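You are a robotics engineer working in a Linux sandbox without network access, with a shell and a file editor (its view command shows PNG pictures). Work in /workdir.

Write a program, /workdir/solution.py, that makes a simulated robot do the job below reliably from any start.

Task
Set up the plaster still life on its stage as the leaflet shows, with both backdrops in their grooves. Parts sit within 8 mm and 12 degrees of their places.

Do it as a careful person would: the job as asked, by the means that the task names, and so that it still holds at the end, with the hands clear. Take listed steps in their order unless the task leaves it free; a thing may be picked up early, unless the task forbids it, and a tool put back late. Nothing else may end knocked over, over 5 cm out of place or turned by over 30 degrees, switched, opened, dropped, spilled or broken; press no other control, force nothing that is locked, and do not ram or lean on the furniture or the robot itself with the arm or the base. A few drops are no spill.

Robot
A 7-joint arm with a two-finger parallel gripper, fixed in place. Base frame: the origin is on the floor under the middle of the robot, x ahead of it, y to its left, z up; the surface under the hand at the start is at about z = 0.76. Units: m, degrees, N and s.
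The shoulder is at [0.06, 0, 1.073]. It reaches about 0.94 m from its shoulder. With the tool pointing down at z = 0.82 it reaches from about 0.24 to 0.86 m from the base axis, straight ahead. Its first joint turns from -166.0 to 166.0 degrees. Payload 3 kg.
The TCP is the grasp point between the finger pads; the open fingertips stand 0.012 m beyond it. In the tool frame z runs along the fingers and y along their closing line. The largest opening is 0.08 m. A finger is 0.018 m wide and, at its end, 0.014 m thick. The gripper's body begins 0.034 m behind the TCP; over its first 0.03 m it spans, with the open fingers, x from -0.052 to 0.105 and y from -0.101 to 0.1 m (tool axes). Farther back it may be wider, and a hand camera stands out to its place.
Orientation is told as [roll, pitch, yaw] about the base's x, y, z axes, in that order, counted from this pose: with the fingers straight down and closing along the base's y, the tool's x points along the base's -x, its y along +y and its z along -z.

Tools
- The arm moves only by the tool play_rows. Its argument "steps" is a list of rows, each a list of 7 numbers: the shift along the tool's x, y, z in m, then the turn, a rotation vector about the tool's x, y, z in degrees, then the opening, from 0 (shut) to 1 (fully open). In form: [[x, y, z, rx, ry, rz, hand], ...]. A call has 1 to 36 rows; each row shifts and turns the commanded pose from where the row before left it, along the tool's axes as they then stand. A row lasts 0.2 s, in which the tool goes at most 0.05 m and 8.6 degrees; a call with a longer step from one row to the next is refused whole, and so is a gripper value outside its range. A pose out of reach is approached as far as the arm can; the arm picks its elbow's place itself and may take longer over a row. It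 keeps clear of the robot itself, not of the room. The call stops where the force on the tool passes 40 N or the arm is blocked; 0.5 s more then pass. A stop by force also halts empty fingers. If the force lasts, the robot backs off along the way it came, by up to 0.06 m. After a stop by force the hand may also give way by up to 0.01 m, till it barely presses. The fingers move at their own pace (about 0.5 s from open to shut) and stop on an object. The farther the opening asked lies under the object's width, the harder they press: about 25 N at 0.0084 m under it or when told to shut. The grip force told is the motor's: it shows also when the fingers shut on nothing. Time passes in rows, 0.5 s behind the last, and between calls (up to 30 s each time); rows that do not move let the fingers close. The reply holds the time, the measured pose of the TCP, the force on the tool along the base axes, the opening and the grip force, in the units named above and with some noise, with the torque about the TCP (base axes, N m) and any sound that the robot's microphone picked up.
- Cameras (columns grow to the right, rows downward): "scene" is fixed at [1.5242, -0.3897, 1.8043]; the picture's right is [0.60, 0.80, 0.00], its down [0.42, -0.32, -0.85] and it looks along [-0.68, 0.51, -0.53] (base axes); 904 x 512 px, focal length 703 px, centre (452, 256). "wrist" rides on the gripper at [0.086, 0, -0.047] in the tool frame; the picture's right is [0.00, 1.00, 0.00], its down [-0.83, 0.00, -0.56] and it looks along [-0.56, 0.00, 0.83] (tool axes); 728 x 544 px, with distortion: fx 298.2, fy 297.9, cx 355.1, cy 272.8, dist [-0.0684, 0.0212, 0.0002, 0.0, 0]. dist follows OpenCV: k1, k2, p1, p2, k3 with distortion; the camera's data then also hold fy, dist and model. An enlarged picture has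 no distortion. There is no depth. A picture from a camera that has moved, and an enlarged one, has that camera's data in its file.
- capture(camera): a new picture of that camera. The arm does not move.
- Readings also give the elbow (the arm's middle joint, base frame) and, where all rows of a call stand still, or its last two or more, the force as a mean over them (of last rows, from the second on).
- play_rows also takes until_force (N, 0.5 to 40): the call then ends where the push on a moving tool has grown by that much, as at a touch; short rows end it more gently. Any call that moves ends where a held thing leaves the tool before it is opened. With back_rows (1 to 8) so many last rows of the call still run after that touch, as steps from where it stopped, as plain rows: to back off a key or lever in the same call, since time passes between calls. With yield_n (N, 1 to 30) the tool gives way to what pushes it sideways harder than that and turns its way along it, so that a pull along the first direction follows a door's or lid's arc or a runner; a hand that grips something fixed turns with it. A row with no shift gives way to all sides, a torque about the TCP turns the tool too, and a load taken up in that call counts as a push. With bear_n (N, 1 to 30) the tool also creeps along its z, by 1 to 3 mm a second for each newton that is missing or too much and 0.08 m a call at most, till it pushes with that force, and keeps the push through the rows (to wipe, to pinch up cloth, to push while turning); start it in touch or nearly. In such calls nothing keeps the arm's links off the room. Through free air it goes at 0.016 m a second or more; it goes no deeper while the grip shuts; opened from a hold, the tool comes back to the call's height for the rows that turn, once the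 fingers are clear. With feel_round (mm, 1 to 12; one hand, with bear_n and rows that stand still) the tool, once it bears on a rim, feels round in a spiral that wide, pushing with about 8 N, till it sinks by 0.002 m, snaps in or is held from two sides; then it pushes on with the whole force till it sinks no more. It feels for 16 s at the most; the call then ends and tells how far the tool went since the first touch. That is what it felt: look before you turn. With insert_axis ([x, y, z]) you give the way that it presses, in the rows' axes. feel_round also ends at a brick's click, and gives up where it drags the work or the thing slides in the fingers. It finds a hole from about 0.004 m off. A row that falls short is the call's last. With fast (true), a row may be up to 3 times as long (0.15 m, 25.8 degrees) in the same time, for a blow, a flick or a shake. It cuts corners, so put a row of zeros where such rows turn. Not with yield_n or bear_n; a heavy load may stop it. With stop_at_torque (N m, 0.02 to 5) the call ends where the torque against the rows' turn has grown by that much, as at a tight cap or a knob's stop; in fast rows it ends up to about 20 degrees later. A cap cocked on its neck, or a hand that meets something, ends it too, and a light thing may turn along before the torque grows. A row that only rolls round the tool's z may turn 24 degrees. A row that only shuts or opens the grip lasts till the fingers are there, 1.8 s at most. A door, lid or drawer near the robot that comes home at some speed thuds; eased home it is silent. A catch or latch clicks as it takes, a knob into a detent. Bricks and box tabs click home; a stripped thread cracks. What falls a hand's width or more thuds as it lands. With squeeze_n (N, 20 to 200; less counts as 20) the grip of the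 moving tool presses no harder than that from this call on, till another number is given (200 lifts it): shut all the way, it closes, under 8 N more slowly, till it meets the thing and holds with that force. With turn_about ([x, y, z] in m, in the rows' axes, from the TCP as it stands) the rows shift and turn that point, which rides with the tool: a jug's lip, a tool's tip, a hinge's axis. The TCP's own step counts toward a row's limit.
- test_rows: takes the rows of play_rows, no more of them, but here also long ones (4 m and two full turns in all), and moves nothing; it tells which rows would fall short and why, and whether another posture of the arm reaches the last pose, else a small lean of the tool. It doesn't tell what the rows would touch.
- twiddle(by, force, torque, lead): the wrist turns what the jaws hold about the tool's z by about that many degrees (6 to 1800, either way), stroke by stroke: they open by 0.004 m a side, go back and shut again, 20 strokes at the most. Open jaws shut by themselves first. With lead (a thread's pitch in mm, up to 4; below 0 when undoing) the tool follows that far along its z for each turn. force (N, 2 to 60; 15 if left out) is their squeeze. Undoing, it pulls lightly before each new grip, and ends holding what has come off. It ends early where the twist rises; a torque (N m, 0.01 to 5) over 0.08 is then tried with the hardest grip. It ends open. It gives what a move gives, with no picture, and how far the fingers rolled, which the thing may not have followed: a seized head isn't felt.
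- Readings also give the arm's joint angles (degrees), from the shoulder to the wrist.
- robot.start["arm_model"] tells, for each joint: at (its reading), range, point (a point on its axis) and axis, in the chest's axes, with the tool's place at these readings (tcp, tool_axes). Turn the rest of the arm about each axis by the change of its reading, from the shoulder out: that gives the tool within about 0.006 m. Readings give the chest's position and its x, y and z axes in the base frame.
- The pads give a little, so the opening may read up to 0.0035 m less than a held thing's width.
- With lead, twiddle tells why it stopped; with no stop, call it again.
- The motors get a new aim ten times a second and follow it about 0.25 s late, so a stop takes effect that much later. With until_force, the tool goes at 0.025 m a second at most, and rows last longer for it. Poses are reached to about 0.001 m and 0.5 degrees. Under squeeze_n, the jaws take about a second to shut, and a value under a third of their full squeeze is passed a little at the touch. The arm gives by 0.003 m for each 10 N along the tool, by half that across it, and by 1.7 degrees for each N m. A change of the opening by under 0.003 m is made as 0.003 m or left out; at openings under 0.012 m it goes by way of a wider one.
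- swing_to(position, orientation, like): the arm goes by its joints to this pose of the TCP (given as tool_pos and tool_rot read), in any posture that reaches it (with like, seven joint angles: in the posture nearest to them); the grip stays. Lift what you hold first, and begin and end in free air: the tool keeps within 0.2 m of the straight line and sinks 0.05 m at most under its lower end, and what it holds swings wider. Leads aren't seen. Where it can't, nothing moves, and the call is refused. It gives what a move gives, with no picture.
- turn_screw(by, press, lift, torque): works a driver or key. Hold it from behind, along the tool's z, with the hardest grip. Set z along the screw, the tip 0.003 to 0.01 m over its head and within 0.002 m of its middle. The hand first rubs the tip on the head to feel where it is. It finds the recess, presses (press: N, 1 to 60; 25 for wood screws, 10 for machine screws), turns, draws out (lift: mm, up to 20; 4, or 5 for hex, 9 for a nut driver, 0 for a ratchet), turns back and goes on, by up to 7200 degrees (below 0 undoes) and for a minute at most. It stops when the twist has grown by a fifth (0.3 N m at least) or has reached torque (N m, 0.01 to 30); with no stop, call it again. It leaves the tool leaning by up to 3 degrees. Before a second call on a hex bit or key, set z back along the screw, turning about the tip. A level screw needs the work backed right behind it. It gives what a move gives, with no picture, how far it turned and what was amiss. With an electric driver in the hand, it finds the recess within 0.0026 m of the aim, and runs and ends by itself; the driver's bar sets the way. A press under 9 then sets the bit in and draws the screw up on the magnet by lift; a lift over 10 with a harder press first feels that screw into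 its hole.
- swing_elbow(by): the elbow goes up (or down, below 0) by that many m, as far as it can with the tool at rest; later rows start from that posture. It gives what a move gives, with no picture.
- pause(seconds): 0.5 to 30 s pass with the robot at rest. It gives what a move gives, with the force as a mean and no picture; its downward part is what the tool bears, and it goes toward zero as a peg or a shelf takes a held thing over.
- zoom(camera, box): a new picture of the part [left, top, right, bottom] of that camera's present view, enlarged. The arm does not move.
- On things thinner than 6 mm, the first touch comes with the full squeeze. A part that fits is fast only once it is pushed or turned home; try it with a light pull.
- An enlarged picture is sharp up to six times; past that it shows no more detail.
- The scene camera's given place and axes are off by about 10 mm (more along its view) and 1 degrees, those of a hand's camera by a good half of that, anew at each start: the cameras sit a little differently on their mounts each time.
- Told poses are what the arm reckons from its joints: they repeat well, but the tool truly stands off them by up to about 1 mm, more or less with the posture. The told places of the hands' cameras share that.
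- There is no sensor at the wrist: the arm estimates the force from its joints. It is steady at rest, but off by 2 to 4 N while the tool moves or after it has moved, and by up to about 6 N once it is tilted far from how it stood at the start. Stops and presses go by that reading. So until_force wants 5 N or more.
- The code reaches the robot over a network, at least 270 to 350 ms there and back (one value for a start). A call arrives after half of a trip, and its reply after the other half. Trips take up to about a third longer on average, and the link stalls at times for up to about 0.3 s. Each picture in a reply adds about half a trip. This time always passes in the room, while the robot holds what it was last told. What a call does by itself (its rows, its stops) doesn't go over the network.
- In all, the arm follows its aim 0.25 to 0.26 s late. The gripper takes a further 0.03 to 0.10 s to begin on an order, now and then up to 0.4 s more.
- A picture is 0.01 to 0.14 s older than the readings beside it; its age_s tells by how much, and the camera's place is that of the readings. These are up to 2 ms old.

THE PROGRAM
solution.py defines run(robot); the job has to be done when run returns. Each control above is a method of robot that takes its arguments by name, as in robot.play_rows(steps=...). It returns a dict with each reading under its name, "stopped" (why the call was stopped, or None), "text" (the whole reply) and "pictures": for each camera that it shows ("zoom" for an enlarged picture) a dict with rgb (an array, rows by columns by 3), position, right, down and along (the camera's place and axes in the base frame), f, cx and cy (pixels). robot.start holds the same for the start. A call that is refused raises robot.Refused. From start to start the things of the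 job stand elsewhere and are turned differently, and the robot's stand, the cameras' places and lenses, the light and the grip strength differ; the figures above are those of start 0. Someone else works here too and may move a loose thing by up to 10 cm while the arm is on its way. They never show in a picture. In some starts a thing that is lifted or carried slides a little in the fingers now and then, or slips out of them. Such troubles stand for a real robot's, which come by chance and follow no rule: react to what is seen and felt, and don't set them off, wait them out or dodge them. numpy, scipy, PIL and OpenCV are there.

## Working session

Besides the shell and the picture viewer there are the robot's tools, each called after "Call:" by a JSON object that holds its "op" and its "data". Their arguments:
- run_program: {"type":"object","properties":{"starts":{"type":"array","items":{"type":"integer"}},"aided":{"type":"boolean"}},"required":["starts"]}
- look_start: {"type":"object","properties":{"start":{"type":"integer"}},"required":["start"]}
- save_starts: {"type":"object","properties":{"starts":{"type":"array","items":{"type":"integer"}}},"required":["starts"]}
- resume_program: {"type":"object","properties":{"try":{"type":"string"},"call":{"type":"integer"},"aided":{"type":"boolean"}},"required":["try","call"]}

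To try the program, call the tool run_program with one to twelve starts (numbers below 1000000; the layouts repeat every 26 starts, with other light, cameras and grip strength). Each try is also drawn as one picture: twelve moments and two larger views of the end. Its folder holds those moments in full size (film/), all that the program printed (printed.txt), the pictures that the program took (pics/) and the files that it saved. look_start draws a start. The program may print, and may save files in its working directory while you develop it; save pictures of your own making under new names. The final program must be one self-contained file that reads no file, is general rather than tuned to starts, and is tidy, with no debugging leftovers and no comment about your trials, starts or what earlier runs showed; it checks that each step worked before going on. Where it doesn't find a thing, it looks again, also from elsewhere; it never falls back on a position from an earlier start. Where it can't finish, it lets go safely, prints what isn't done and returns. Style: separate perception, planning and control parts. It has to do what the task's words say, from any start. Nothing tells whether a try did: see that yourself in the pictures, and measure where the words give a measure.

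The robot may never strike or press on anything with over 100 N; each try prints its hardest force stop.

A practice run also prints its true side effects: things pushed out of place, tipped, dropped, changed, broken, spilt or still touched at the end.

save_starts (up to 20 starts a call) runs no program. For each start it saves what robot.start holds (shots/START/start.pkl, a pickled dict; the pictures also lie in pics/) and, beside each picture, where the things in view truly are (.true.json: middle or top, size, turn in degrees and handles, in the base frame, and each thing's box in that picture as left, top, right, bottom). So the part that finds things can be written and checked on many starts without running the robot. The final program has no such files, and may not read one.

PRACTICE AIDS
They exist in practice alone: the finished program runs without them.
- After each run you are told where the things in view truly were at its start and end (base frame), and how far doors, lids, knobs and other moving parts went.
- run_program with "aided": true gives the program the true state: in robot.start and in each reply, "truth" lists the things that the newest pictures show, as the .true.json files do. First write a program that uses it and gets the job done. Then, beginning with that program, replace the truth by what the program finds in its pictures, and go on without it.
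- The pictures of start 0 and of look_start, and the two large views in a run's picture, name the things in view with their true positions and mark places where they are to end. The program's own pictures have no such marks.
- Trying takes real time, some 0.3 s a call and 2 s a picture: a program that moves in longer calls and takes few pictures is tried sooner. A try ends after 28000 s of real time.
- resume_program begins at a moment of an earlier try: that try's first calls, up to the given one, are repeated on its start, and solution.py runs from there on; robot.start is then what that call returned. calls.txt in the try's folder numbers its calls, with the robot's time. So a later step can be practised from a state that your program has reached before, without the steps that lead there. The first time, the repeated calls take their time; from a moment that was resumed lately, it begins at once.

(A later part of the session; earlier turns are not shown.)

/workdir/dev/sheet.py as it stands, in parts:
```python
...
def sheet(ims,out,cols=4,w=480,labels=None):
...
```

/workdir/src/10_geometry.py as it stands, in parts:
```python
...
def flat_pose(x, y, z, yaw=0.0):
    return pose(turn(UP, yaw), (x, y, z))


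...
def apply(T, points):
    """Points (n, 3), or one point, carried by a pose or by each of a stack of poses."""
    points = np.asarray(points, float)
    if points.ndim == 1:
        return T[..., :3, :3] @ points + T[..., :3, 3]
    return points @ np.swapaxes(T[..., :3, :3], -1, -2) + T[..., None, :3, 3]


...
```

Call:
{"op": "run_program", "data": {"starts": [0,1,2,3,4,6,8,11,21,22,23,25], "aided": true}}

```text
start 0: the program ran to its end; ended at 48 s after 26 calls; force stops 0; side effects: none; picture: runs/007_start0/film.png
truly, at the start (base frame, m): still-life stage middle [0.625, 0.501, 0.769], turned -75.0 degrees; wide backdrop middle [0.122, 0.567, 0.834], turned 6.0 degrees; narrow backdrop middle [0.248, 0.542, 0.834], turned 6.0 degrees; plaster cube middle [0.175, 0.434, 0.8], turned -19.0 degrees; plaster tube middle [0.017, 0.511, 0.81], turned 66.0 degrees; plaster cone middle [-0.044, 0.396, 0.771], turned 87.0 degrees; plaster ball middle [0.267, 0.448, 0.798], turned 104.0 degrees; plaster prism middle [0.139, 0.511, 0.802], turned -5.0 degrees; cast board middle [0.175, 0.496, 0.768], turned 6.0 degrees
truly, at the end (base frame, m): still-life stage middle [0.625, 0.501, 0.769], turned -75.0 degrees; wide backdrop middle [0.122, 0.567, 0.834], turned 6.0 degrees; narrow backdrop middle [0.248, 0.542, 0.834], turned 6.0 degrees; plaster cube middle [0.175, 0.434, 0.8], turned -19.0 degrees; plaster tube middle [0.017, 0.511, 0.81], turned 66.0 degrees; plaster cone middle [-0.044, 0.396, 0.771], turned 87.0 degrees; plaster ball middle [0.267, 0.448, 0.798], turned 104.0 degrees; plaster prism middle [0.139, 0.511, 0.802], turned -5.0 degrees; cast board middle [0.175, 0.496, 0.768], turned 6.0 degrees
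real 64.1676733493805

start 1: the program ran to its end; ended at 53 s after 26 calls; force stops 0; side effects: none; picture: runs/007_start1/film.png
truly, at the start (base frame, m): still-life stage middle [0.523, 0.591, 0.769], turned -146.0 degrees; wide backdrop middle [0.144, 0.664, 0.834], turned -3.0 degrees; narrow backdrop middle [0.265, 0.62, 0.834], turned -3.0 degrees; plaster cube middle [0.135, 0.464, 0.791], turned 93.0 degrees; plaster tube middle [-0.047, 0.582, 0.78], turned 92.0 degrees; plaster cone middle [-0.053, 0.525, 0.771], turned 28.0 degrees; plaster ball middle [0.251, 0.525, 0.798], turned -122.0 degrees; plaster prism middle [0.105, 0.545, 0.802], turned 128.0 degrees
truly, at the end (base frame, m): still-life stage middle [0.523, 0.591, 0.769], turned -146.0 degrees; wide backdrop middle [0.144, 0.664, 0.834], turned -3.0 degrees; narrow backdrop middle [0.265, 0.62, 0.834], turned -3.0 degrees; plaster cube middle [0.135, 0.464, 0.791], turned 93.0 degrees; plaster tube middle [-0.047, 0.582, 0.78], turned 92.0 degrees; plaster cone middle [-0.053, 0.525, 0.771], turned 28.0 degrees; plaster ball middle [0.251, 0.525, 0.798], turned -122.0 degrees; plaster prism middle [0.105, 0.545, 0.802], turned 128.0 degrees; cast board middle [0.185, 0.585, 0.768], turned -3.0 degrees; sharpener crank middle [-0.087, 0.85, 0.811], turned to 0.0 degrees (shut 0.0, open 360.0)
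truly, parts that move: sharpener crank turns from 0 (shut) to 360 (open) degrees: 0 at the start, 0 to 0 on the way, 0 at the end
real 68.02932214736938

start 2: the program ran to its end; ended at 50 s after 26 calls; force stops 0; side effects: none; picture: runs/007_start2/film.png
truly, at the start (base frame, m): still-life stage middle [0.44, 0.637, 0.769], turned -89.0 degrees; wide backdrop middle [-0.057, 0.733, 0.834], turned -4.0 degrees; narrow backdrop middle [0.063, 0.688, 0.834], turned -4.0 degrees; plaster cube middle [-0.013, 0.533, 0.792], turned -103.0 degrees; plaster tube middle [0.128, 0.736, 0.81], turned 69.0 degrees; plaster cone middle [-0.049, 0.67, 0.816], turned 169.0 degrees; plaster ball middle [0.1, 0.599, 0.795], turned -4.0 degrees; plaster prism middle [-0.156, 0.67, 0.802], turned 96.0 degrees; cast board middle [-0.017, 0.654, 0.768], turned -4.0 degrees
truly, at the end (base frame, m): still-life stage middle [0.44, 0.637, 0.769], turned -89.0 degrees; wide backdrop middle [-0.057, 0.733, 0.834], turned -4.0 degrees; narrow backdrop middle [0.063, 0.688, 0.834], turned -4.0 degrees; plaster cube middle [-0.013, 0.533, 0.792], turned -103.0 degrees; plaster tube middle [0.128, 0.736, 0.81], turned 69.0 degrees; plaster cone middle [-0.049, 0.67, 0.816], turned 169.0 degrees; plaster ball middle [0.1, 0.599, 0.795], turned -4.0 degrees; plaster prism middle [-0.156, 0.67, 0.802], turned 96.0 degrees; cast board middle [-0.017, 0.654, 0.768], turned -4.0 degrees; sharpener crank middle [-0.237, 0.9, 0.811], turned to 0.0 degrees (shut 0.0, open 360.0)
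truly, parts that move: sharpener crank turns from 0 (shut) to 360 (open) degrees: 0 at the start, 0 to 0 on the way, 0 at the end
real 72.08683490753174

start 3: the program ran to its end; ended at 49 s after 25 calls; force stops 0; side effects: none; picture: runs/007_start3/film.png
truly, at the start (base frame, m): still-life stage middle [0.517, 0.643, 0.769], turned 11.0 degrees; wide backdrop middle [0.123, 0.704, 0.834], turned -5.0 degrees; narrow backdrop middle [0.242, 0.656, 0.834], turned -5.0 degrees; plaster cube middle [0.117, 0.575, 0.8], turned -5.0 degrees; plaster tube middle [-0.044, 0.664, 0.78], turned -95.0 degrees; plaster cone middle [0.032, 0.55, 0.816], turned -129.0 degrees; plaster ball middle [0.384, 0.583, 0.782], turned -154.0 degrees; plaster prism middle [0.187, 0.543, 0.802], turned -125.0 degrees
truly, at the end (base frame, m): still-life stage middle [0.517, 0.643, 0.769], turned 11.0 degrees; wide backdrop middle [0.123, 0.704, 0.834], turned -5.0 degrees; narrow backdrop middle [0.242, 0.656, 0.834], turned -5.0 degrees; plaster cube middle [0.117, 0.575, 0.8], turned -5.0 degrees; plaster tube middle [-0.044, 0.664, 0.78], turned -95.0 degrees; plaster cone middle [0.032, 0.55, 0.816], turned -129.0 degrees; plaster ball middle [0.384, 0.583, 0.782], turned -154.0 degrees; plaster prism middle [0.187, 0.543, 0.802], turned -125.0 degrees; cast board middle [0.161, 0.624, 0.768], turned -5.0 degrees; sharpener crank middle [-0.087, 0.9, 0.811], turned to 0.0 degrees (shut 0.0, open 360.0)
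truly, parts that move: sharpener crank turns from 0 (shut) to 360 (open) degrees: 0 at the start, 0 to 0 on the way, 0 at the end
real 66.17293334007263

start 4: the program ran to its end; ended at 48 s after 26 calls; force stops 0; side effects: none; picture: runs/007_start4/film.png
truly, at the start (base frame, m): still-life stage middle [0.404, 0.604, 0.769], turned -173.0 degrees; wide backdrop middle [-0.026, 0.698, 0.834], turned 0.0 degrees; narrow backdrop middle [0.097, 0.66, 0.834], turned 0.0 degrees; plaster cube middle [-0.022, 0.538, 0.8], turned -4.0 degrees; plaster tube middle [0.212, 0.485, 0.78], turned 41.0 degrees; plaster cone middle [0.108, 0.491, 0.805], turned -177.0 degrees; plaster ball middle [0.25, 0.614, 0.782], turned 84.0 degrees; plaster prism middle [-0.198, 0.521, 0.781], turned -71.0 degrees; cast board middle [0.019, 0.622, 0.768], turned 0.0 degrees; still-life leaflet middle [0.118, 0.84, 0.893], turned 0.0 degrees
truly, at the end (base frame, m): still-life stage middle [0.404, 0.604, 0.769], turned -173.0 degrees; wide backdrop middle [-0.026, 0.698, 0.834], turned 0.0 degrees; narrow backdrop middle [0.097, 0.66, 0.834], turned 0.0 degrees; plaster cube middle [-0.022, 0.538, 0.8], turned -4.0 degrees; plaster tube middle [0.212, 0.485, 0.78], turned 41.0 degrees; plaster cone middle [0.108, 0.491, 0.805], turned -177.0 degrees; plaster ball middle [0.25, 0.614, 0.782], turned 84.0 degrees; plaster prism middle [-0.198, 0.521, 0.781], turned -71.0 degrees; cast board middle [0.019, 0.622, 0.768], turned 0.0 degrees; sharpener crank middle [-0.237, 0.85, 0.811], turned to 0.0 degrees (shut 0.0, open 360.0)
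truly, parts that move: sharpener crank turns from 0 (shut) to 360 (open) degrees: 0 at the start, 0 to 0 on the way, 0 at the end
real 67.8447515964508

start 6: the program ran to its end; ended at 53 s after 26 calls; force stops 0; side effects: none; picture: runs/007_start6/film.png
truly, at the start (base frame, m): still-life stage middle [0.636, 0.064, 0.769], turned -129.0 degrees; wide backdrop middle [0.446, 0.404, 0.834], turned -46.0 degrees; narrow backdrop middle [0.505, 0.29, 0.834], turned -46.0 degrees; plaster cube middle [0.4, 0.328, 0.8], turned -128.0 degrees; plaster tube middle [0.349, 0.412, 0.81], turned -46.0 degrees; plaster cone middle [0.287, 0.379, 0.816], turned 71.0 degrees; plaster ball middle [0.45, 0.256, 0.798], turned 123.0 degrees; plaster prism middle [0.334, 0.191, 0.781], turned 135.0 degrees
truly, at the end (base frame, m): still-life stage middle [0.636, 0.064, 0.769], turned -129.0 degrees; wide backdrop middle [0.446, 0.404, 0.834], turned -46.0 degrees; narrow backdrop middle [0.505, 0.29, 0.834], turned -46.0 degrees; plaster cube middle [0.4, 0.328, 0.8], turned -128.0 degrees; plaster tube middle [0.349, 0.412, 0.81], turned -46.0 degrees; plaster cone middle [0.287, 0.379, 0.816], turned 71.0 degrees; plaster ball middle [0.45, 0.256, 0.798], turned 123.0 degrees; plaster prism middle [0.334, 0.191, 0.781], turned 135.0 degrees; cast board middle [0.423, 0.319, 0.768], turned -46.0 degrees; sharpener crank middle [0.398, 0.663, 0.811], turned to 0.0 degrees (shut 0.0, open 360.0); shavings tray middle [0.46, 0.6, 0.783], turned -45.0 degrees; still-life leaflet middle [0.642, 0.405, 0.893], turned -45.0 degrees
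truly, parts that move: sharpener crank turns from 0 (shut) to 360 (open) degrees: 0 at the start, 0 to 0 on the way, 0 at the end
real 67.37417936325073

start 8: the program ran to its end; ended at 50 s after 26 calls; force stops 0; side effects: none; picture: runs/007_start8/film.png
truly, at the start (base frame, m): still-life stage middle [0.711, 0.096, 0.769], turned -51.0 degrees; wide backdrop middle [0.452, 0.48, 0.834], turned -45.0 degrees; narrow backdrop middle [0.512, 0.365, 0.834], turned -45.0 degrees; plaster cube middle [0.408, 0.332, 0.8], turned 116.0 degrees; plaster tube middle [0.385, 0.459, 0.81], turned 152.0 degrees; plaster cone middle [0.26, 0.386, 0.805], turned -167.0 degrees; plaster ball middle [0.489, 0.266, 0.798], turned 150.0 degrees; plaster prism middle [0.434, 0.168, 0.781], turned 136.0 degrees
truly, at the end (base frame, m): still-life stage middle [0.711, 0.096, 0.769], turned -51.0 degrees; wide backdrop middle [0.452, 0.48, 0.834], turned -45.0 degrees; narrow backdrop middle [0.512, 0.365, 0.834], turned -45.0 degrees; plaster cube middle [0.408, 0.332, 0.8], turned 116.0 degrees; plaster tube middle [0.385, 0.459, 0.81], turned 152.0 degrees; plaster cone middle [0.26, 0.386, 0.805], turned -167.0 degrees; plaster ball middle [0.489, 0.266, 0.798], turned 150.0 degrees; plaster prism middle [0.434, 0.168, 0.781], turned 136.0 degrees; cast board middle [0.43, 0.394, 0.768], turned -45.0 degrees; sharpener crank middle [0.398, 0.733, 0.811], turned to 0.0 degrees (shut 0.0, open 360.0); shavings tray middle [0.46, 0.671, 0.783], turned -45.0 degrees
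truly, parts that move: sharpener crank turns from 0 (shut) to 360 (open) degrees: 0 at the start, 0 to 0 on the way, 0 at the end
real 60.684075593948364

start 11: the program ran to its end; ended at 52 s after 26 calls; force stops 0; side effects: none; picture: runs/007_start11/film.png
truly, at the start (base frame, m): still-life stage middle [0.655, 0.095, 0.769], turned 118.0 degrees; wide backdrop middle [0.429, 0.464, 0.834], turned -45.0 degrees; narrow backdrop middle [0.489, 0.35, 0.834], turned -45.0 degrees; plaster cube middle [0.269, 0.547, 0.784], turned -33.0 degrees; plaster tube middle [0.561, 0.341, 0.81], turned 120.0 degrees; plaster cone middle [0.315, 0.398, 0.816], turned 133.0 degrees; plaster ball middle [0.533, 0.191, 0.782], turned -100.0 degrees; plaster prism middle [0.378, 0.28, 0.802], turned 37.0 degrees; cast board middle [0.407, 0.378, 0.768], turned -45.0 degrees; still-life leaflet middle [0.642, 0.475, 0.893], turned -45.0 degrees
truly, at the end (base frame, m): still-life stage middle [0.655, 0.095, 0.769], turned 118.0 degrees; wide backdrop middle [0.429, 0.464, 0.834], turned -45.0 degrees; narrow backdrop middle [0.489, 0.35, 0.834], turned -45.0 degrees; plaster cube middle [0.269, 0.547, 0.784], turned -33.0 degrees; plaster tube middle [0.561, 0.341, 0.81], turned 120.0 degrees; plaster cone middle [0.315, 0.398, 0.816], turned 133.0 degrees; plaster ball middle [0.533, 0.191, 0.782], turned -100.0 degrees; plaster prism middle [0.378, 0.28, 0.802], turned 37.0 degrees; cast board middle [0.407, 0.378, 0.768], turned -45.0 degrees; sharpener crank middle [0.398, 0.733, 0.811], turned to 0.0 degrees (shut 0.0, open 360.0); shavings tray middle [0.46, 0.671, 0.783], turned -45.0 degrees
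truly, parts that move: sharpener crank turns from 0 (shut) to 360 (open) degrees: 0 at the start, 0 to 0 on the way, 0 at the end
real 60.97900938987732

start 21: the program ran to its end; ended at 51 s after 26 calls; force stops 0; side effects: none; picture: runs/007_start21/film.png
truly, at the start (base frame, m): still-life stage middle [0.556, 0.54, 0.769], turned -92.0 degrees; wide backdrop middle [0.144, 0.639, 0.834], turned -2.0 degrees; narrow backdrop middle [0.266, 0.597, 0.834], turned -2.0 degrees; plaster cube middle [-0.006, 0.479, 0.791], turned 104.0 degrees; plaster tube middle [0.213, 0.481, 0.81], turned -128.0 degrees; plaster cone middle [0.135, 0.583, 0.816], turned -107.0 degrees; plaster ball middle [0.304, 0.644, 0.798], turned -55.0 degrees; plaster prism middle [0.335, 0.435, 0.793], turned -90.0 degrees; cast board middle [0.187, 0.561, 0.768], turned -2.0 degrees
truly, at the end (base frame, m): still-life stage middle [0.556, 0.54, 0.769], turned -92.0 degrees; wide backdrop middle [0.144, 0.639, 0.834], turned -2.0 degrees; narrow backdrop middle [0.266, 0.597, 0.834], turned -2.0 degrees; plaster cube middle [-0.006, 0.479, 0.791], turned 104.0 degrees; plaster tube middle [0.213, 0.481, 0.81], turned -128.0 degrees; plaster cone middle [0.135, 0.583, 0.816], turned -107.0 degrees; plaster ball middle [0.304, 0.644, 0.798], turned -55.0 degrees; plaster prism middle [0.335, 0.435, 0.793], turned -90.0 degrees; cast board middle [0.187, 0.561, 0.768], turned -2.0 degrees; sharpener crank middle [-0.087, 0.8, 0.811], turned to 0.0 degrees (shut 0.0, open 360.0); shavings tray middle [0.001, 0.8, 0.783], turned 0.0 degrees
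truly, parts that move: sharpener crank turns from 0 (shut) to 360 (open) degrees: 0 at the start, 0 to 0 on the way, 0 at the end
real 58.73973822593689

start 22: the program ran to its end; ended at 54 s after 26 calls; force stops 0; side effects: none; picture: runs/007_start22/film.png
truly, at the start (base frame, m): still-life stage middle [0.402, 0.541, 0.769], turned -158.0 degrees; wide backdrop middle [0.025, 0.631, 0.834], turned 0.0 degrees; narrow backdrop middle [0.148, 0.593, 0.834], turned 0.0 degrees; plaster cube middle [0.114, 0.431, 0.792], turned -24.0 degrees; plaster tube middle [0.032, 0.54, 0.81], turned -79.0 degrees; plaster cone middle [-0.062, 0.427, 0.805], turned -50.0 degrees; plaster ball middle [0.174, 0.675, 0.782], turned 117.0 degrees; plaster prism middle [0.139, 0.539, 0.802], turned -125.0 degrees; cast board middle [0.07, 0.555, 0.768], turned 0.0 degrees; shavings tray middle [-0.099, 0.8, 0.783], turned 0.0 degrees; still-life leaflet middle [0.168, 0.79, 0.893], turned 0.0 degrees; sharpener crank middle [-0.187, 0.8, 0.811], turned to 0.0 degrees (shut 0.0, open 360.0)
truly, at the end (base frame, m): still-life stage middle [0.402, 0.541, 0.769], turned -158.0 degrees; wide backdrop middle [0.025, 0.631, 0.834], turned 0.0 degrees; narrow backdrop middle [0.148, 0.593, 0.834], turned 0.0 degrees; plaster cube middle [0.114, 0.431, 0.792], turned -24.0 degrees; plaster tube middle [0.032, 0.54, 0.81], turned -79.0 degrees; plaster cone middle [-0.062, 0.427, 0.805], turned -50.0 degrees; plaster ball middle [0.174, 0.675, 0.782], turned 117.0 degrees; plaster prism middle [0.139, 0.539, 0.802], turned -125.0 degrees; cast board middle [0.07, 0.555, 0.768], turned 0.0 degrees
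truly, parts that move: sharpener crank turns from 0 (shut) to 360 (open) degrees: 0 at the start, 0 to 0 on the way, 0 at the end
real 71.35515451431274

start 23: the program ran to its end; ended at 52 s after 26 calls; force stops 0; side effects: none; picture: runs/007_start23/film.png
truly, at the start (base frame, m): still-life stage middle [0.626, 0.086, 0.769], turned 137.0 degrees; wide backdrop middle [0.47, 0.44, 0.834], turned -45.0 degrees; narrow backdrop middle [0.53, 0.326, 0.834], turned -45.0 degrees; plaster cube middle [0.344, 0.252, 0.784], turned 133.0 degrees; plaster tube middle [0.301, 0.52, 0.78], turned 45.0 degrees; plaster cone middle [0.276, 0.293, 0.771], turned -41.0 degrees; plaster ball middle [0.511, 0.223, 0.798], turned 152.0 degrees; plaster prism middle [0.391, 0.424, 0.802], turned 31.0 degrees; cast board middle [0.447, 0.355, 0.768], turned -45.0 degrees
truly, at the end (base frame, m): still-life stage middle [0.626, 0.086, 0.769], turned 137.0 degrees; wide backdrop middle [0.47, 0.44, 0.834], turned -45.0 degrees; narrow backdrop middle [0.53, 0.326, 0.834], turned -45.0 degrees; plaster cube middle [0.344, 0.252, 0.784], turned 133.0 degrees; plaster tube middle [0.301, 0.52, 0.78], turned 45.0 degrees; plaster cone middle [0.276, 0.293, 0.771], turned -41.0 degrees; plaster ball middle [0.511, 0.223, 0.798], turned 152.0 degrees; plaster prism middle [0.391, 0.424, 0.802], turned 31.0 degrees; cast board middle [0.447, 0.355, 0.768], turned -45.0 degrees; sharpener crank middle [0.433, 0.698, 0.811], turned to 0.0 degrees (shut 0.0, open 360.0)
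truly, parts that move: sharpener crank turns from 0 (shut) to 360 (open) degrees: 0 at the start, 0 to 0 on the way, 0 at the end
real 70.16745257377625

start 25: the program ran to its end; ended at 48 s after 25 calls; force stops 0; side effects: none; picture: runs/007_start25/film.png
truly, at the start (base frame, m): still-life stage middle [0.466, 0.601, 0.769], turned -159.0 degrees; wide backdrop middle [0.032, 0.689, 0.834], turned 0.0 degrees; narrow backdrop middle [0.155, 0.651, 0.834], turned 0.0 degrees; plaster cube middle [-0.059, 0.594, 0.8], turned 57.0 degrees; plaster tube middle [0.102, 0.598, 0.81], turned 153.0 degrees; plaster cone middle [-0.098, 0.491, 0.805], turned 175.0 degrees; plaster ball middle [0.339, 0.699, 0.782], turned 89.0 degrees; plaster prism middle [0.186, 0.467, 0.781], turned 2.0 degrees
truly, at the end (base frame, m): still-life stage middle [0.466, 0.601, 0.769], turned -159.0 degrees; wide backdrop middle [0.032, 0.689, 0.834], turned 0.0 degrees; narrow backdrop middle [0.155, 0.651, 0.834], turned 0.0 degrees; plaster cube middle [-0.059, 0.594, 0.8], turned 57.0 degrees; plaster tube middle [0.102, 0.598, 0.81], turned 153.0 degrees; plaster cone middle [-0.098, 0.491, 0.805], turned 175.0 degrees; plaster ball middle [0.339, 0.699, 0.782], turned 89.0 degrees; plaster prism middle [0.186, 0.467, 0.781], turned 2.0 degrees; cast board middle [0.077, 0.613, 0.768], turned 0.0 degrees; sharpener crank middle [-0.187, 0.85, 0.811], turned to 0.0 degrees (shut 0.0, open 360.0)
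truly, parts that move: sharpener crank turns from 0 (shut) to 360 (open) degrees: 0 at the start, 0 to 0 on the way, 0 at the end
real 57.49021673202515
```

```bash
cd /workdir && cat > dev/data.py <<'EOF'
import pickle, cv2, glob, numpy as np
def load(s):
    f=glob.glob(f'/workdir/runs/00[67]_start{s}/views.pkl')[0]
    log,th=pickle.load(open(f,'rb'))
    out=[]
    for tag,p,T,q,tr in log:
        p=dict(p); p['rgb']=cv2.imdecode(p['rgb'],1); out.append((tag,p,T,q))
    return out,th
STARTS=[0,1,2,3,4,6,7,8,11,21,22,23,25]
EOF
cd dev && python3 - <<'EOF'
from data import *; from sheet import sheet
ims=[];lb=[]
for s in STARTS:
    if s==7: continue
    v,th=load(s); b=[x for x in v if x[0]=='board']; ims.append(b[0][1]['rgb'][:,:,::-1]); lb.append(s)
    print(s,len(v),round(b[0][1]['f']),end='; ')
sheet(ims,'s.png',4,490,lb)
EOF
```

```text
0 12 382; 1 12 401; 2 12 409; 3 12 400; 4 12 410; 6 12 409; 8 12 411; 11 12 411; 21 12 409; 22 12 410; 23 12 411; 25 12 406; 
```

View /workdir/dev/s.png

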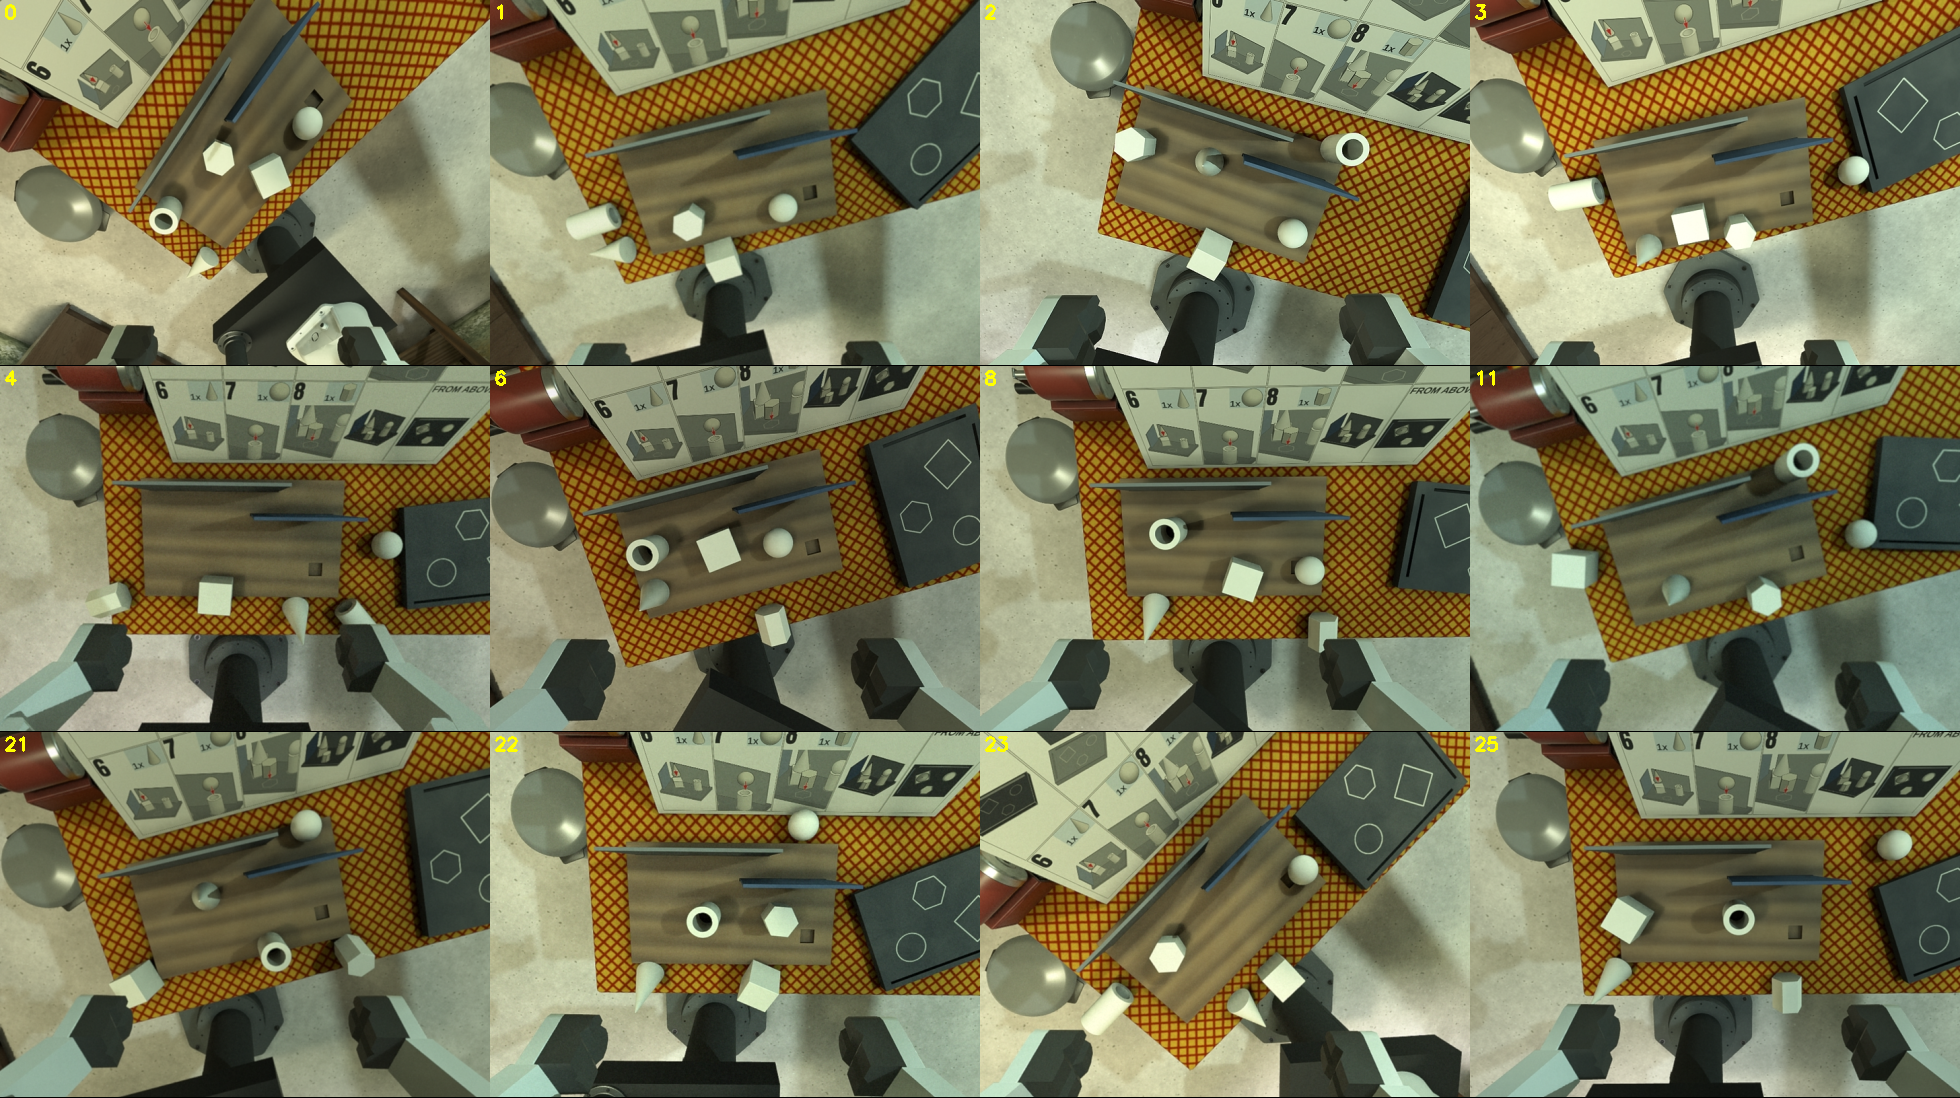

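```bash
cd /workdir/dev && python3 - <<'EOF'
from data import *; from sheet import sheet
ims=[]
for s,k in ((2,0),(6,2),(11,3),(21,2)):
    v,th=load(s); b=[x for x in v if x[0]=='board']; rgb=b[k][1]['rgb']
    L=np.log(cv2.GaussianBlur(rgb.astype(np.float32),(0,0),0.8)+6)
    ims.append(rgb[:,:,::-1])
    ims.append(cv2.applyColorMap(np.clip((L[...,0]-L[...,2]+0.3)*200,0,255).astype(np.uint8),cv2.COLORMAP_TURBO))
    ims.append(cv2.applyColorMap(np.clip((L[...,0]-L[...,1]+0.3)*400,0,255).astype(np.uint8),cv2.COLORMAP_TURBO))
sheet(ims[:9],'s.png',3,600)
EOF
```

```text
(no output)
```

View /workdir/dev/s.png

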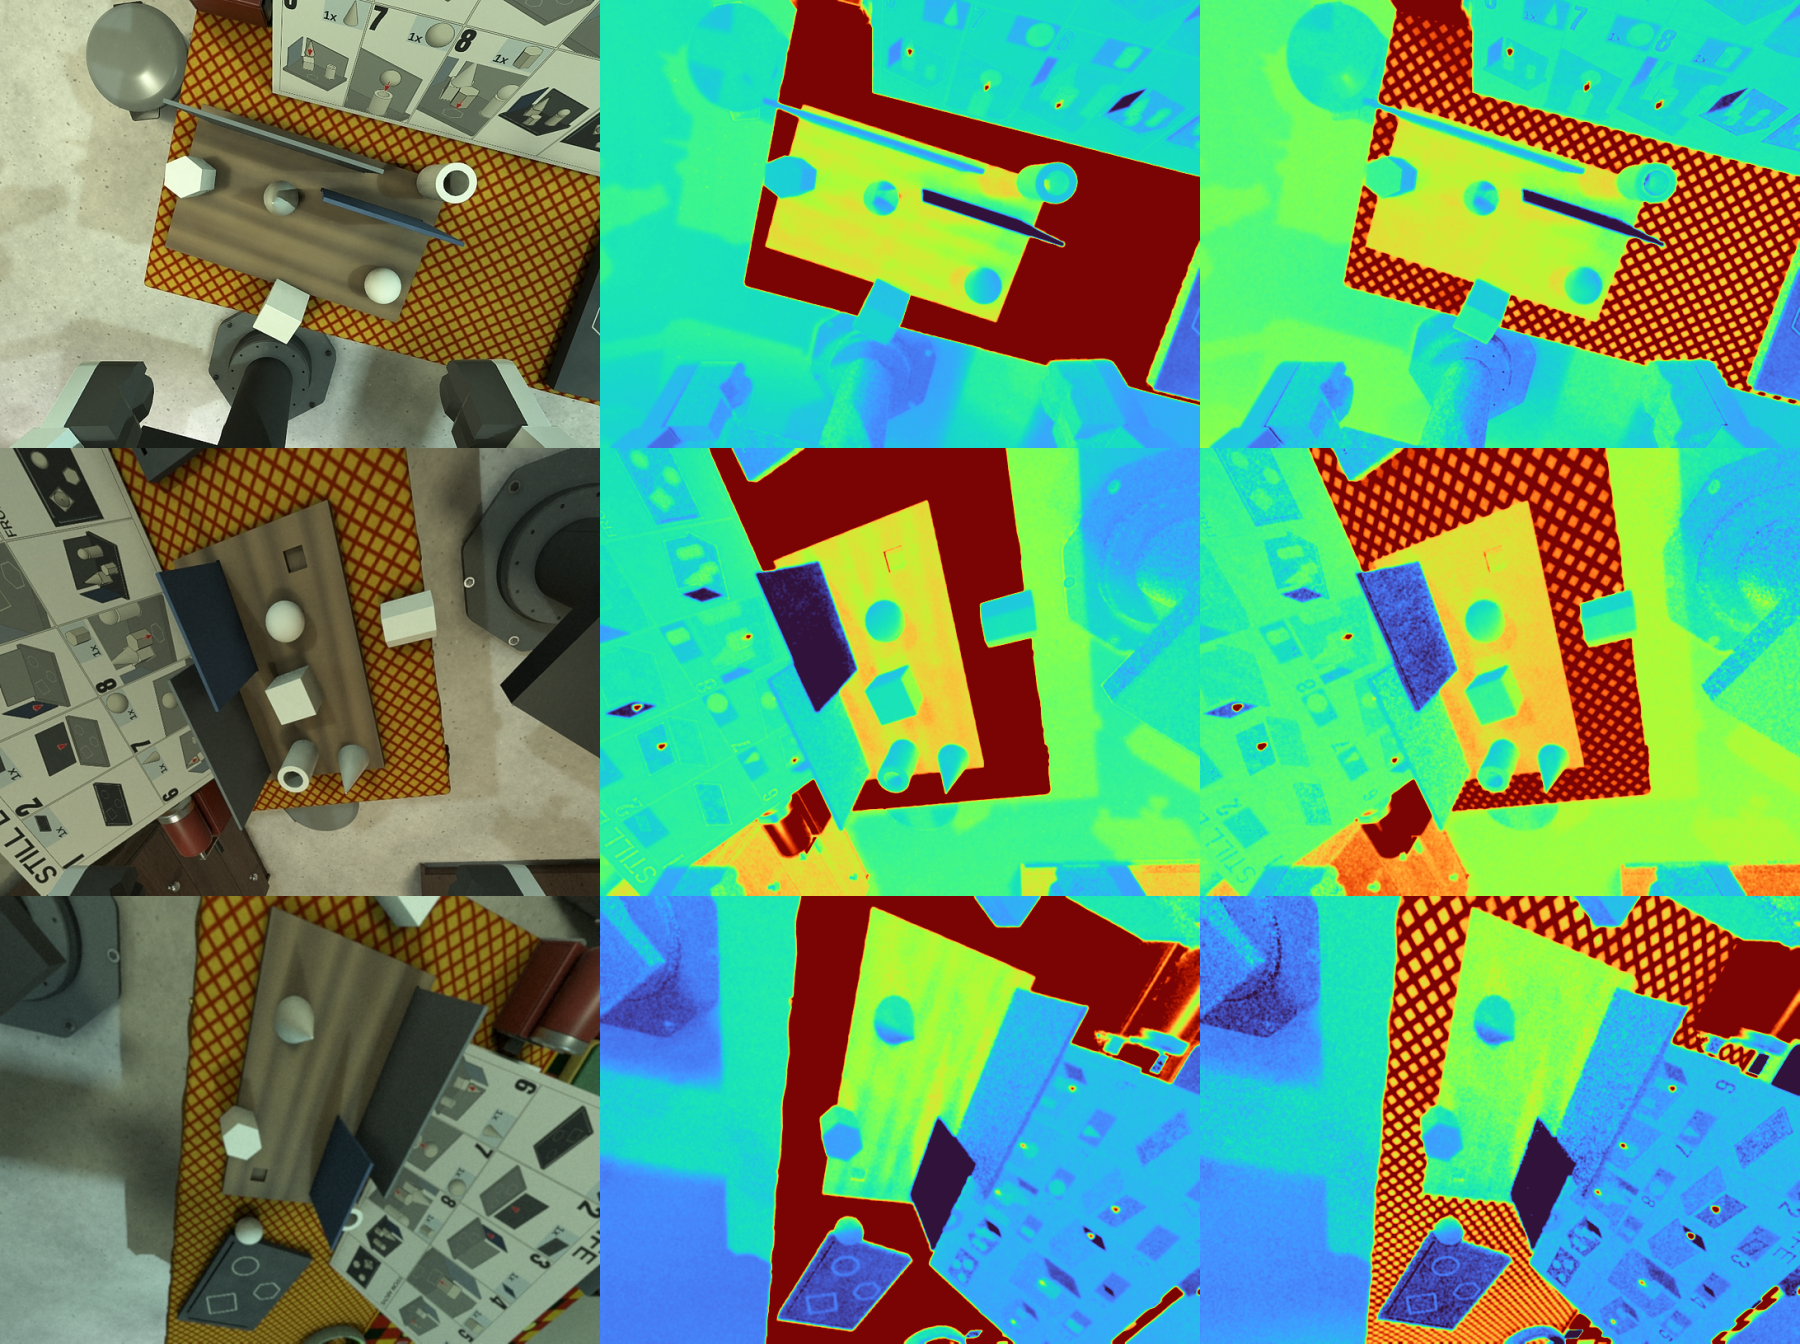

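```bash
cd /workdir/dev && python3 - <<'EOF'
from data import *; from k import *
def pr(p,P):
    d=np.asarray(P)-p['position']; z=d@p['along']
    return np.array([p['cx']+p['f']*(d@p['right'])/z,p['cy']+p['f']*(d@p['down'])/z])
def col(p,P):
    u=pr(p,P).round().astype(int)
    if not(3<u[0]<724 and 3<u[1]<540): return None
    c=p['rgb'][u[1]-2:u[1]+3,u[0]-2:u[0]+3].reshape(-1,3).mean(0); return c.mean(),np.log((c[0]+6)/(c[2]+6))
for s in STARTS:
    v,th=load(s); o=''
    rgb=v[0][1]['rgb'].astype(float); w=np.log((rgb[...,0]+6)/(rgb[...,2]+6)); l=rgb.mean(2)
    m=(l>np.percentile(l,60))&(w<0.7); o+='over %3d %.2f |'%(np.percentile(l,90),np.median(w[m]))
    def T(n): return flat_pose(*th[n]['centre'],th[n]['yaw'])
    for n,P in (('cube',apply(T('plaster cube'),[0,0,.02])),('cone',T('plaster cone')[:3,3]),('wood',apply(T('cast board'),[0.02,-0.0,.008])),('stage',apply(T('still-life stage'),[0.07,-.04,.009])),('wide',apply(T('wide backdrop'),[-.03,0,.04])),('narrow',apply(T('narrow backdrop'),[0,0,.03]))):
        vs=[x for x in v if x[0]==('stage' if n=='stage' else 'board')]
        if n in('wide','narrow'): vs=vs[2:4]
        c=np.array([c for c in (col(x[1],P) for x in vs) if c is not None])
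        o+=' %s %3d-%3d %.2f'%(n,c[:,0].min(),c[:,0].max(),np.median(c[:,1]))
    print(s,o)
EOF
```

```text
0 over 156 0.23 | cube 198-223 0.13 cone 168-237 0.21 wood  77- 91 0.50 stage  73- 79 0.00 wide  55- 56 0.16 narrow  38- 39 -0.25Traceback (most recent call last):
  File "<stdin>", line 14, in <module>
  File "<stdin>", line 13, in T
KeyError: 'cast board'
```

```bash
cd /workdir/dev && cat >> data.py <<'EOF'
_load=load
def load(s):
    v,th=_load(s)
    log,_=pickle.load(open(glob.glob(f'/workdir/runs/00[67]_start{s}/views.pkl')[0],'rb'))
    for x in log:
        for t in x[4] or []: th.setdefault(t['name'],t)
    return v,th
EOF
python3 - <<'EOF'
from data import *; from k import *
def pr(p,P):
    d=np.asarray(P)-p['position']; z=d@p['along']
    return np.array([p['cx']+p['f']*(d@p['right'])/z,p['cy']+p['f']*(d@p['down'])/z])
def col(p,P):
    u=pr(p,P).round().astype(int)
    if not(3<u[0]<724 and 3<u[1]<540): return None
    c=p['rgb'][u[1]-2:u[1]+3,u[0]-2:u[0]+3].reshape(-1,3).mean(0); return c.mean(),np.log((c[0]+6)/(c[2]+6))
for s in STARTS:
    v,th=load(s); o=''
    rgb=v[0][1]['rgb'].astype(float); w=np.log((rgb[...,0]+6)/(rgb[...,2]+6)); l=rgb.mean(2)
    m=(l>np.percentile(l,60))&(w<0.7); o+='over %3d %.2f |'%(np.percentile(l,90),np.median(w[m]))
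    def T(n): return flat_pose(*th[n]['centre'],th[n]['yaw'])
    for n,P in (('cube',apply(T('plaster cube'),[0,0,.02])),('cone',T('plaster cone')[:3,3]),('wood',apply(T('cast board'),[0.02,-0.0,.008])),('stage',apply(T('still-life stage'),[0.07,-.04,.009])),('wide',apply(T('wide backdrop'),[-.03,0,.04])),('narrow',apply(T('narrow backdrop'),[0,0,.03]))):
        vs=[x for x in v if x[0]==('stage' if n=='stage' else 'board')]
        if n in('wide','narrow'): vs=vs[2:4]
        c=np.array([c for c in (col(x[1],P) for x in vs) if c is not None])
        o+=' %s %3d-%3d %.2f'%(n,c[:,0].min(),c[:,0].max(),np.median(c[:,1]))
    print(s,o,th.get('still-life leaflet',{}).get('centre'))
EOF
```

```text
0 over 156 0.23 | cube 198-223 0.13 cone 168-237 0.21 wood  77- 91 0.50 stage  73- 79 0.00 wide  55- 56 0.16 narrow  38- 39 -0.25 [0.268, 0.74, 0.893]
1 over 155 0.17 | cube 174-232 0.11 cone 160-234 0.15 wood  70- 95 0.46 stage  73- 79 -0.02 wide  58- 60 0.16 narrow  44- 45 -0.30 [0.268, 0.84, 0.893]
2 over 162 0.10 | cube 193-249 0.07 cone 107-184 0.03 wood  73-105 0.40 stage  82- 92 -0.08 wide  67- 70 0.08 narrow  49- 51 -0.34 [0.118, 0.89, 0.893]
3 over 179 0.17 | cube 203-252 0.06 cone 148-197 0.26 wood  31-121 0.47 stage  76- 89 -0.06 wide  65- 66 0.14 narrow  43- 48 -0.31 [0.268, 0.89, 0.893]
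4 over 138 0.16 | cube 150-200 0.11 cone 125-161 0.04 wood  61- 86 0.47 stage  62- 70 -0.04 wide  37- 43 0.15 narrow  28- 32 -0.31 [0.118, 0.84, 0.893]
6 over 124 0.24 | cube 145-203 0.12 cone 117-157 0.06 wood  43-146 0.38 stage  59- 66 -0.01 wide  46- 51 0.12 narrow  35- 38 -0.33 [0.642, 0.405, 0.893]
7 over 149 0.16 | cube 216-239 0.10 cone 138-203 0.09 wood  76-102 0.46 stage  75- 79 -0.06 wide  56- 57 0.12 narrow  34- 39 -0.33 [0.268, 0.84, 0.893]
8 over 128 0.20 | cube 171-232 0.08 cone 119-207 0.10 wood  63- 83 0.43 stage  65- 78 -0.07 wide  53- 56 0.11 narrow  40- 42 -0.33 [0.642, 0.475, 0.893]
11 over 125 0.09 | cube 215-234 -0.00 cone 119-157 0.03 wood  70- 87 0.31 stage  64- 69 -0.17 wide  44- 47 -0.00 narrow  33- 36 -0.46 [0.642, 0.475, 0.893]
21 over 132 0.20 | cube 194-213 0.19 cone 130-150 0.14 wood  67- 96 0.48 stage  61- 70 -0.02 wide  49- 52 0.14 narrow  36- 36 -0.31 [0.268, 0.79, 0.893]
22 over 140 0.15 | cube 185-215 0.12 cone  98-184 0.04 wood  75-134 0.40 stage  68- 82 -0.04 wide  50- 50 0.13 narrow  42- 43 -0.34 [0.168, 0.79, 0.893]
23 over 156 0.24 | cube 200-244 0.12 cone 181-227 0.13 wood  80-113 0.52 stage  75- 87 0.03 wide  62- 63 0.16 narrow  39- 43 -0.28 [0.677, 0.44, 0.893]
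25 over 131 0.12 | cube 201-224 0.09 cone 151-198 0.09 wood  26-124 0.24 stage  58- 72 -0.07 wide  45- 50 0.08 narrow  34- 37 -0.36 [0.168, 0.84, 0.893]
```

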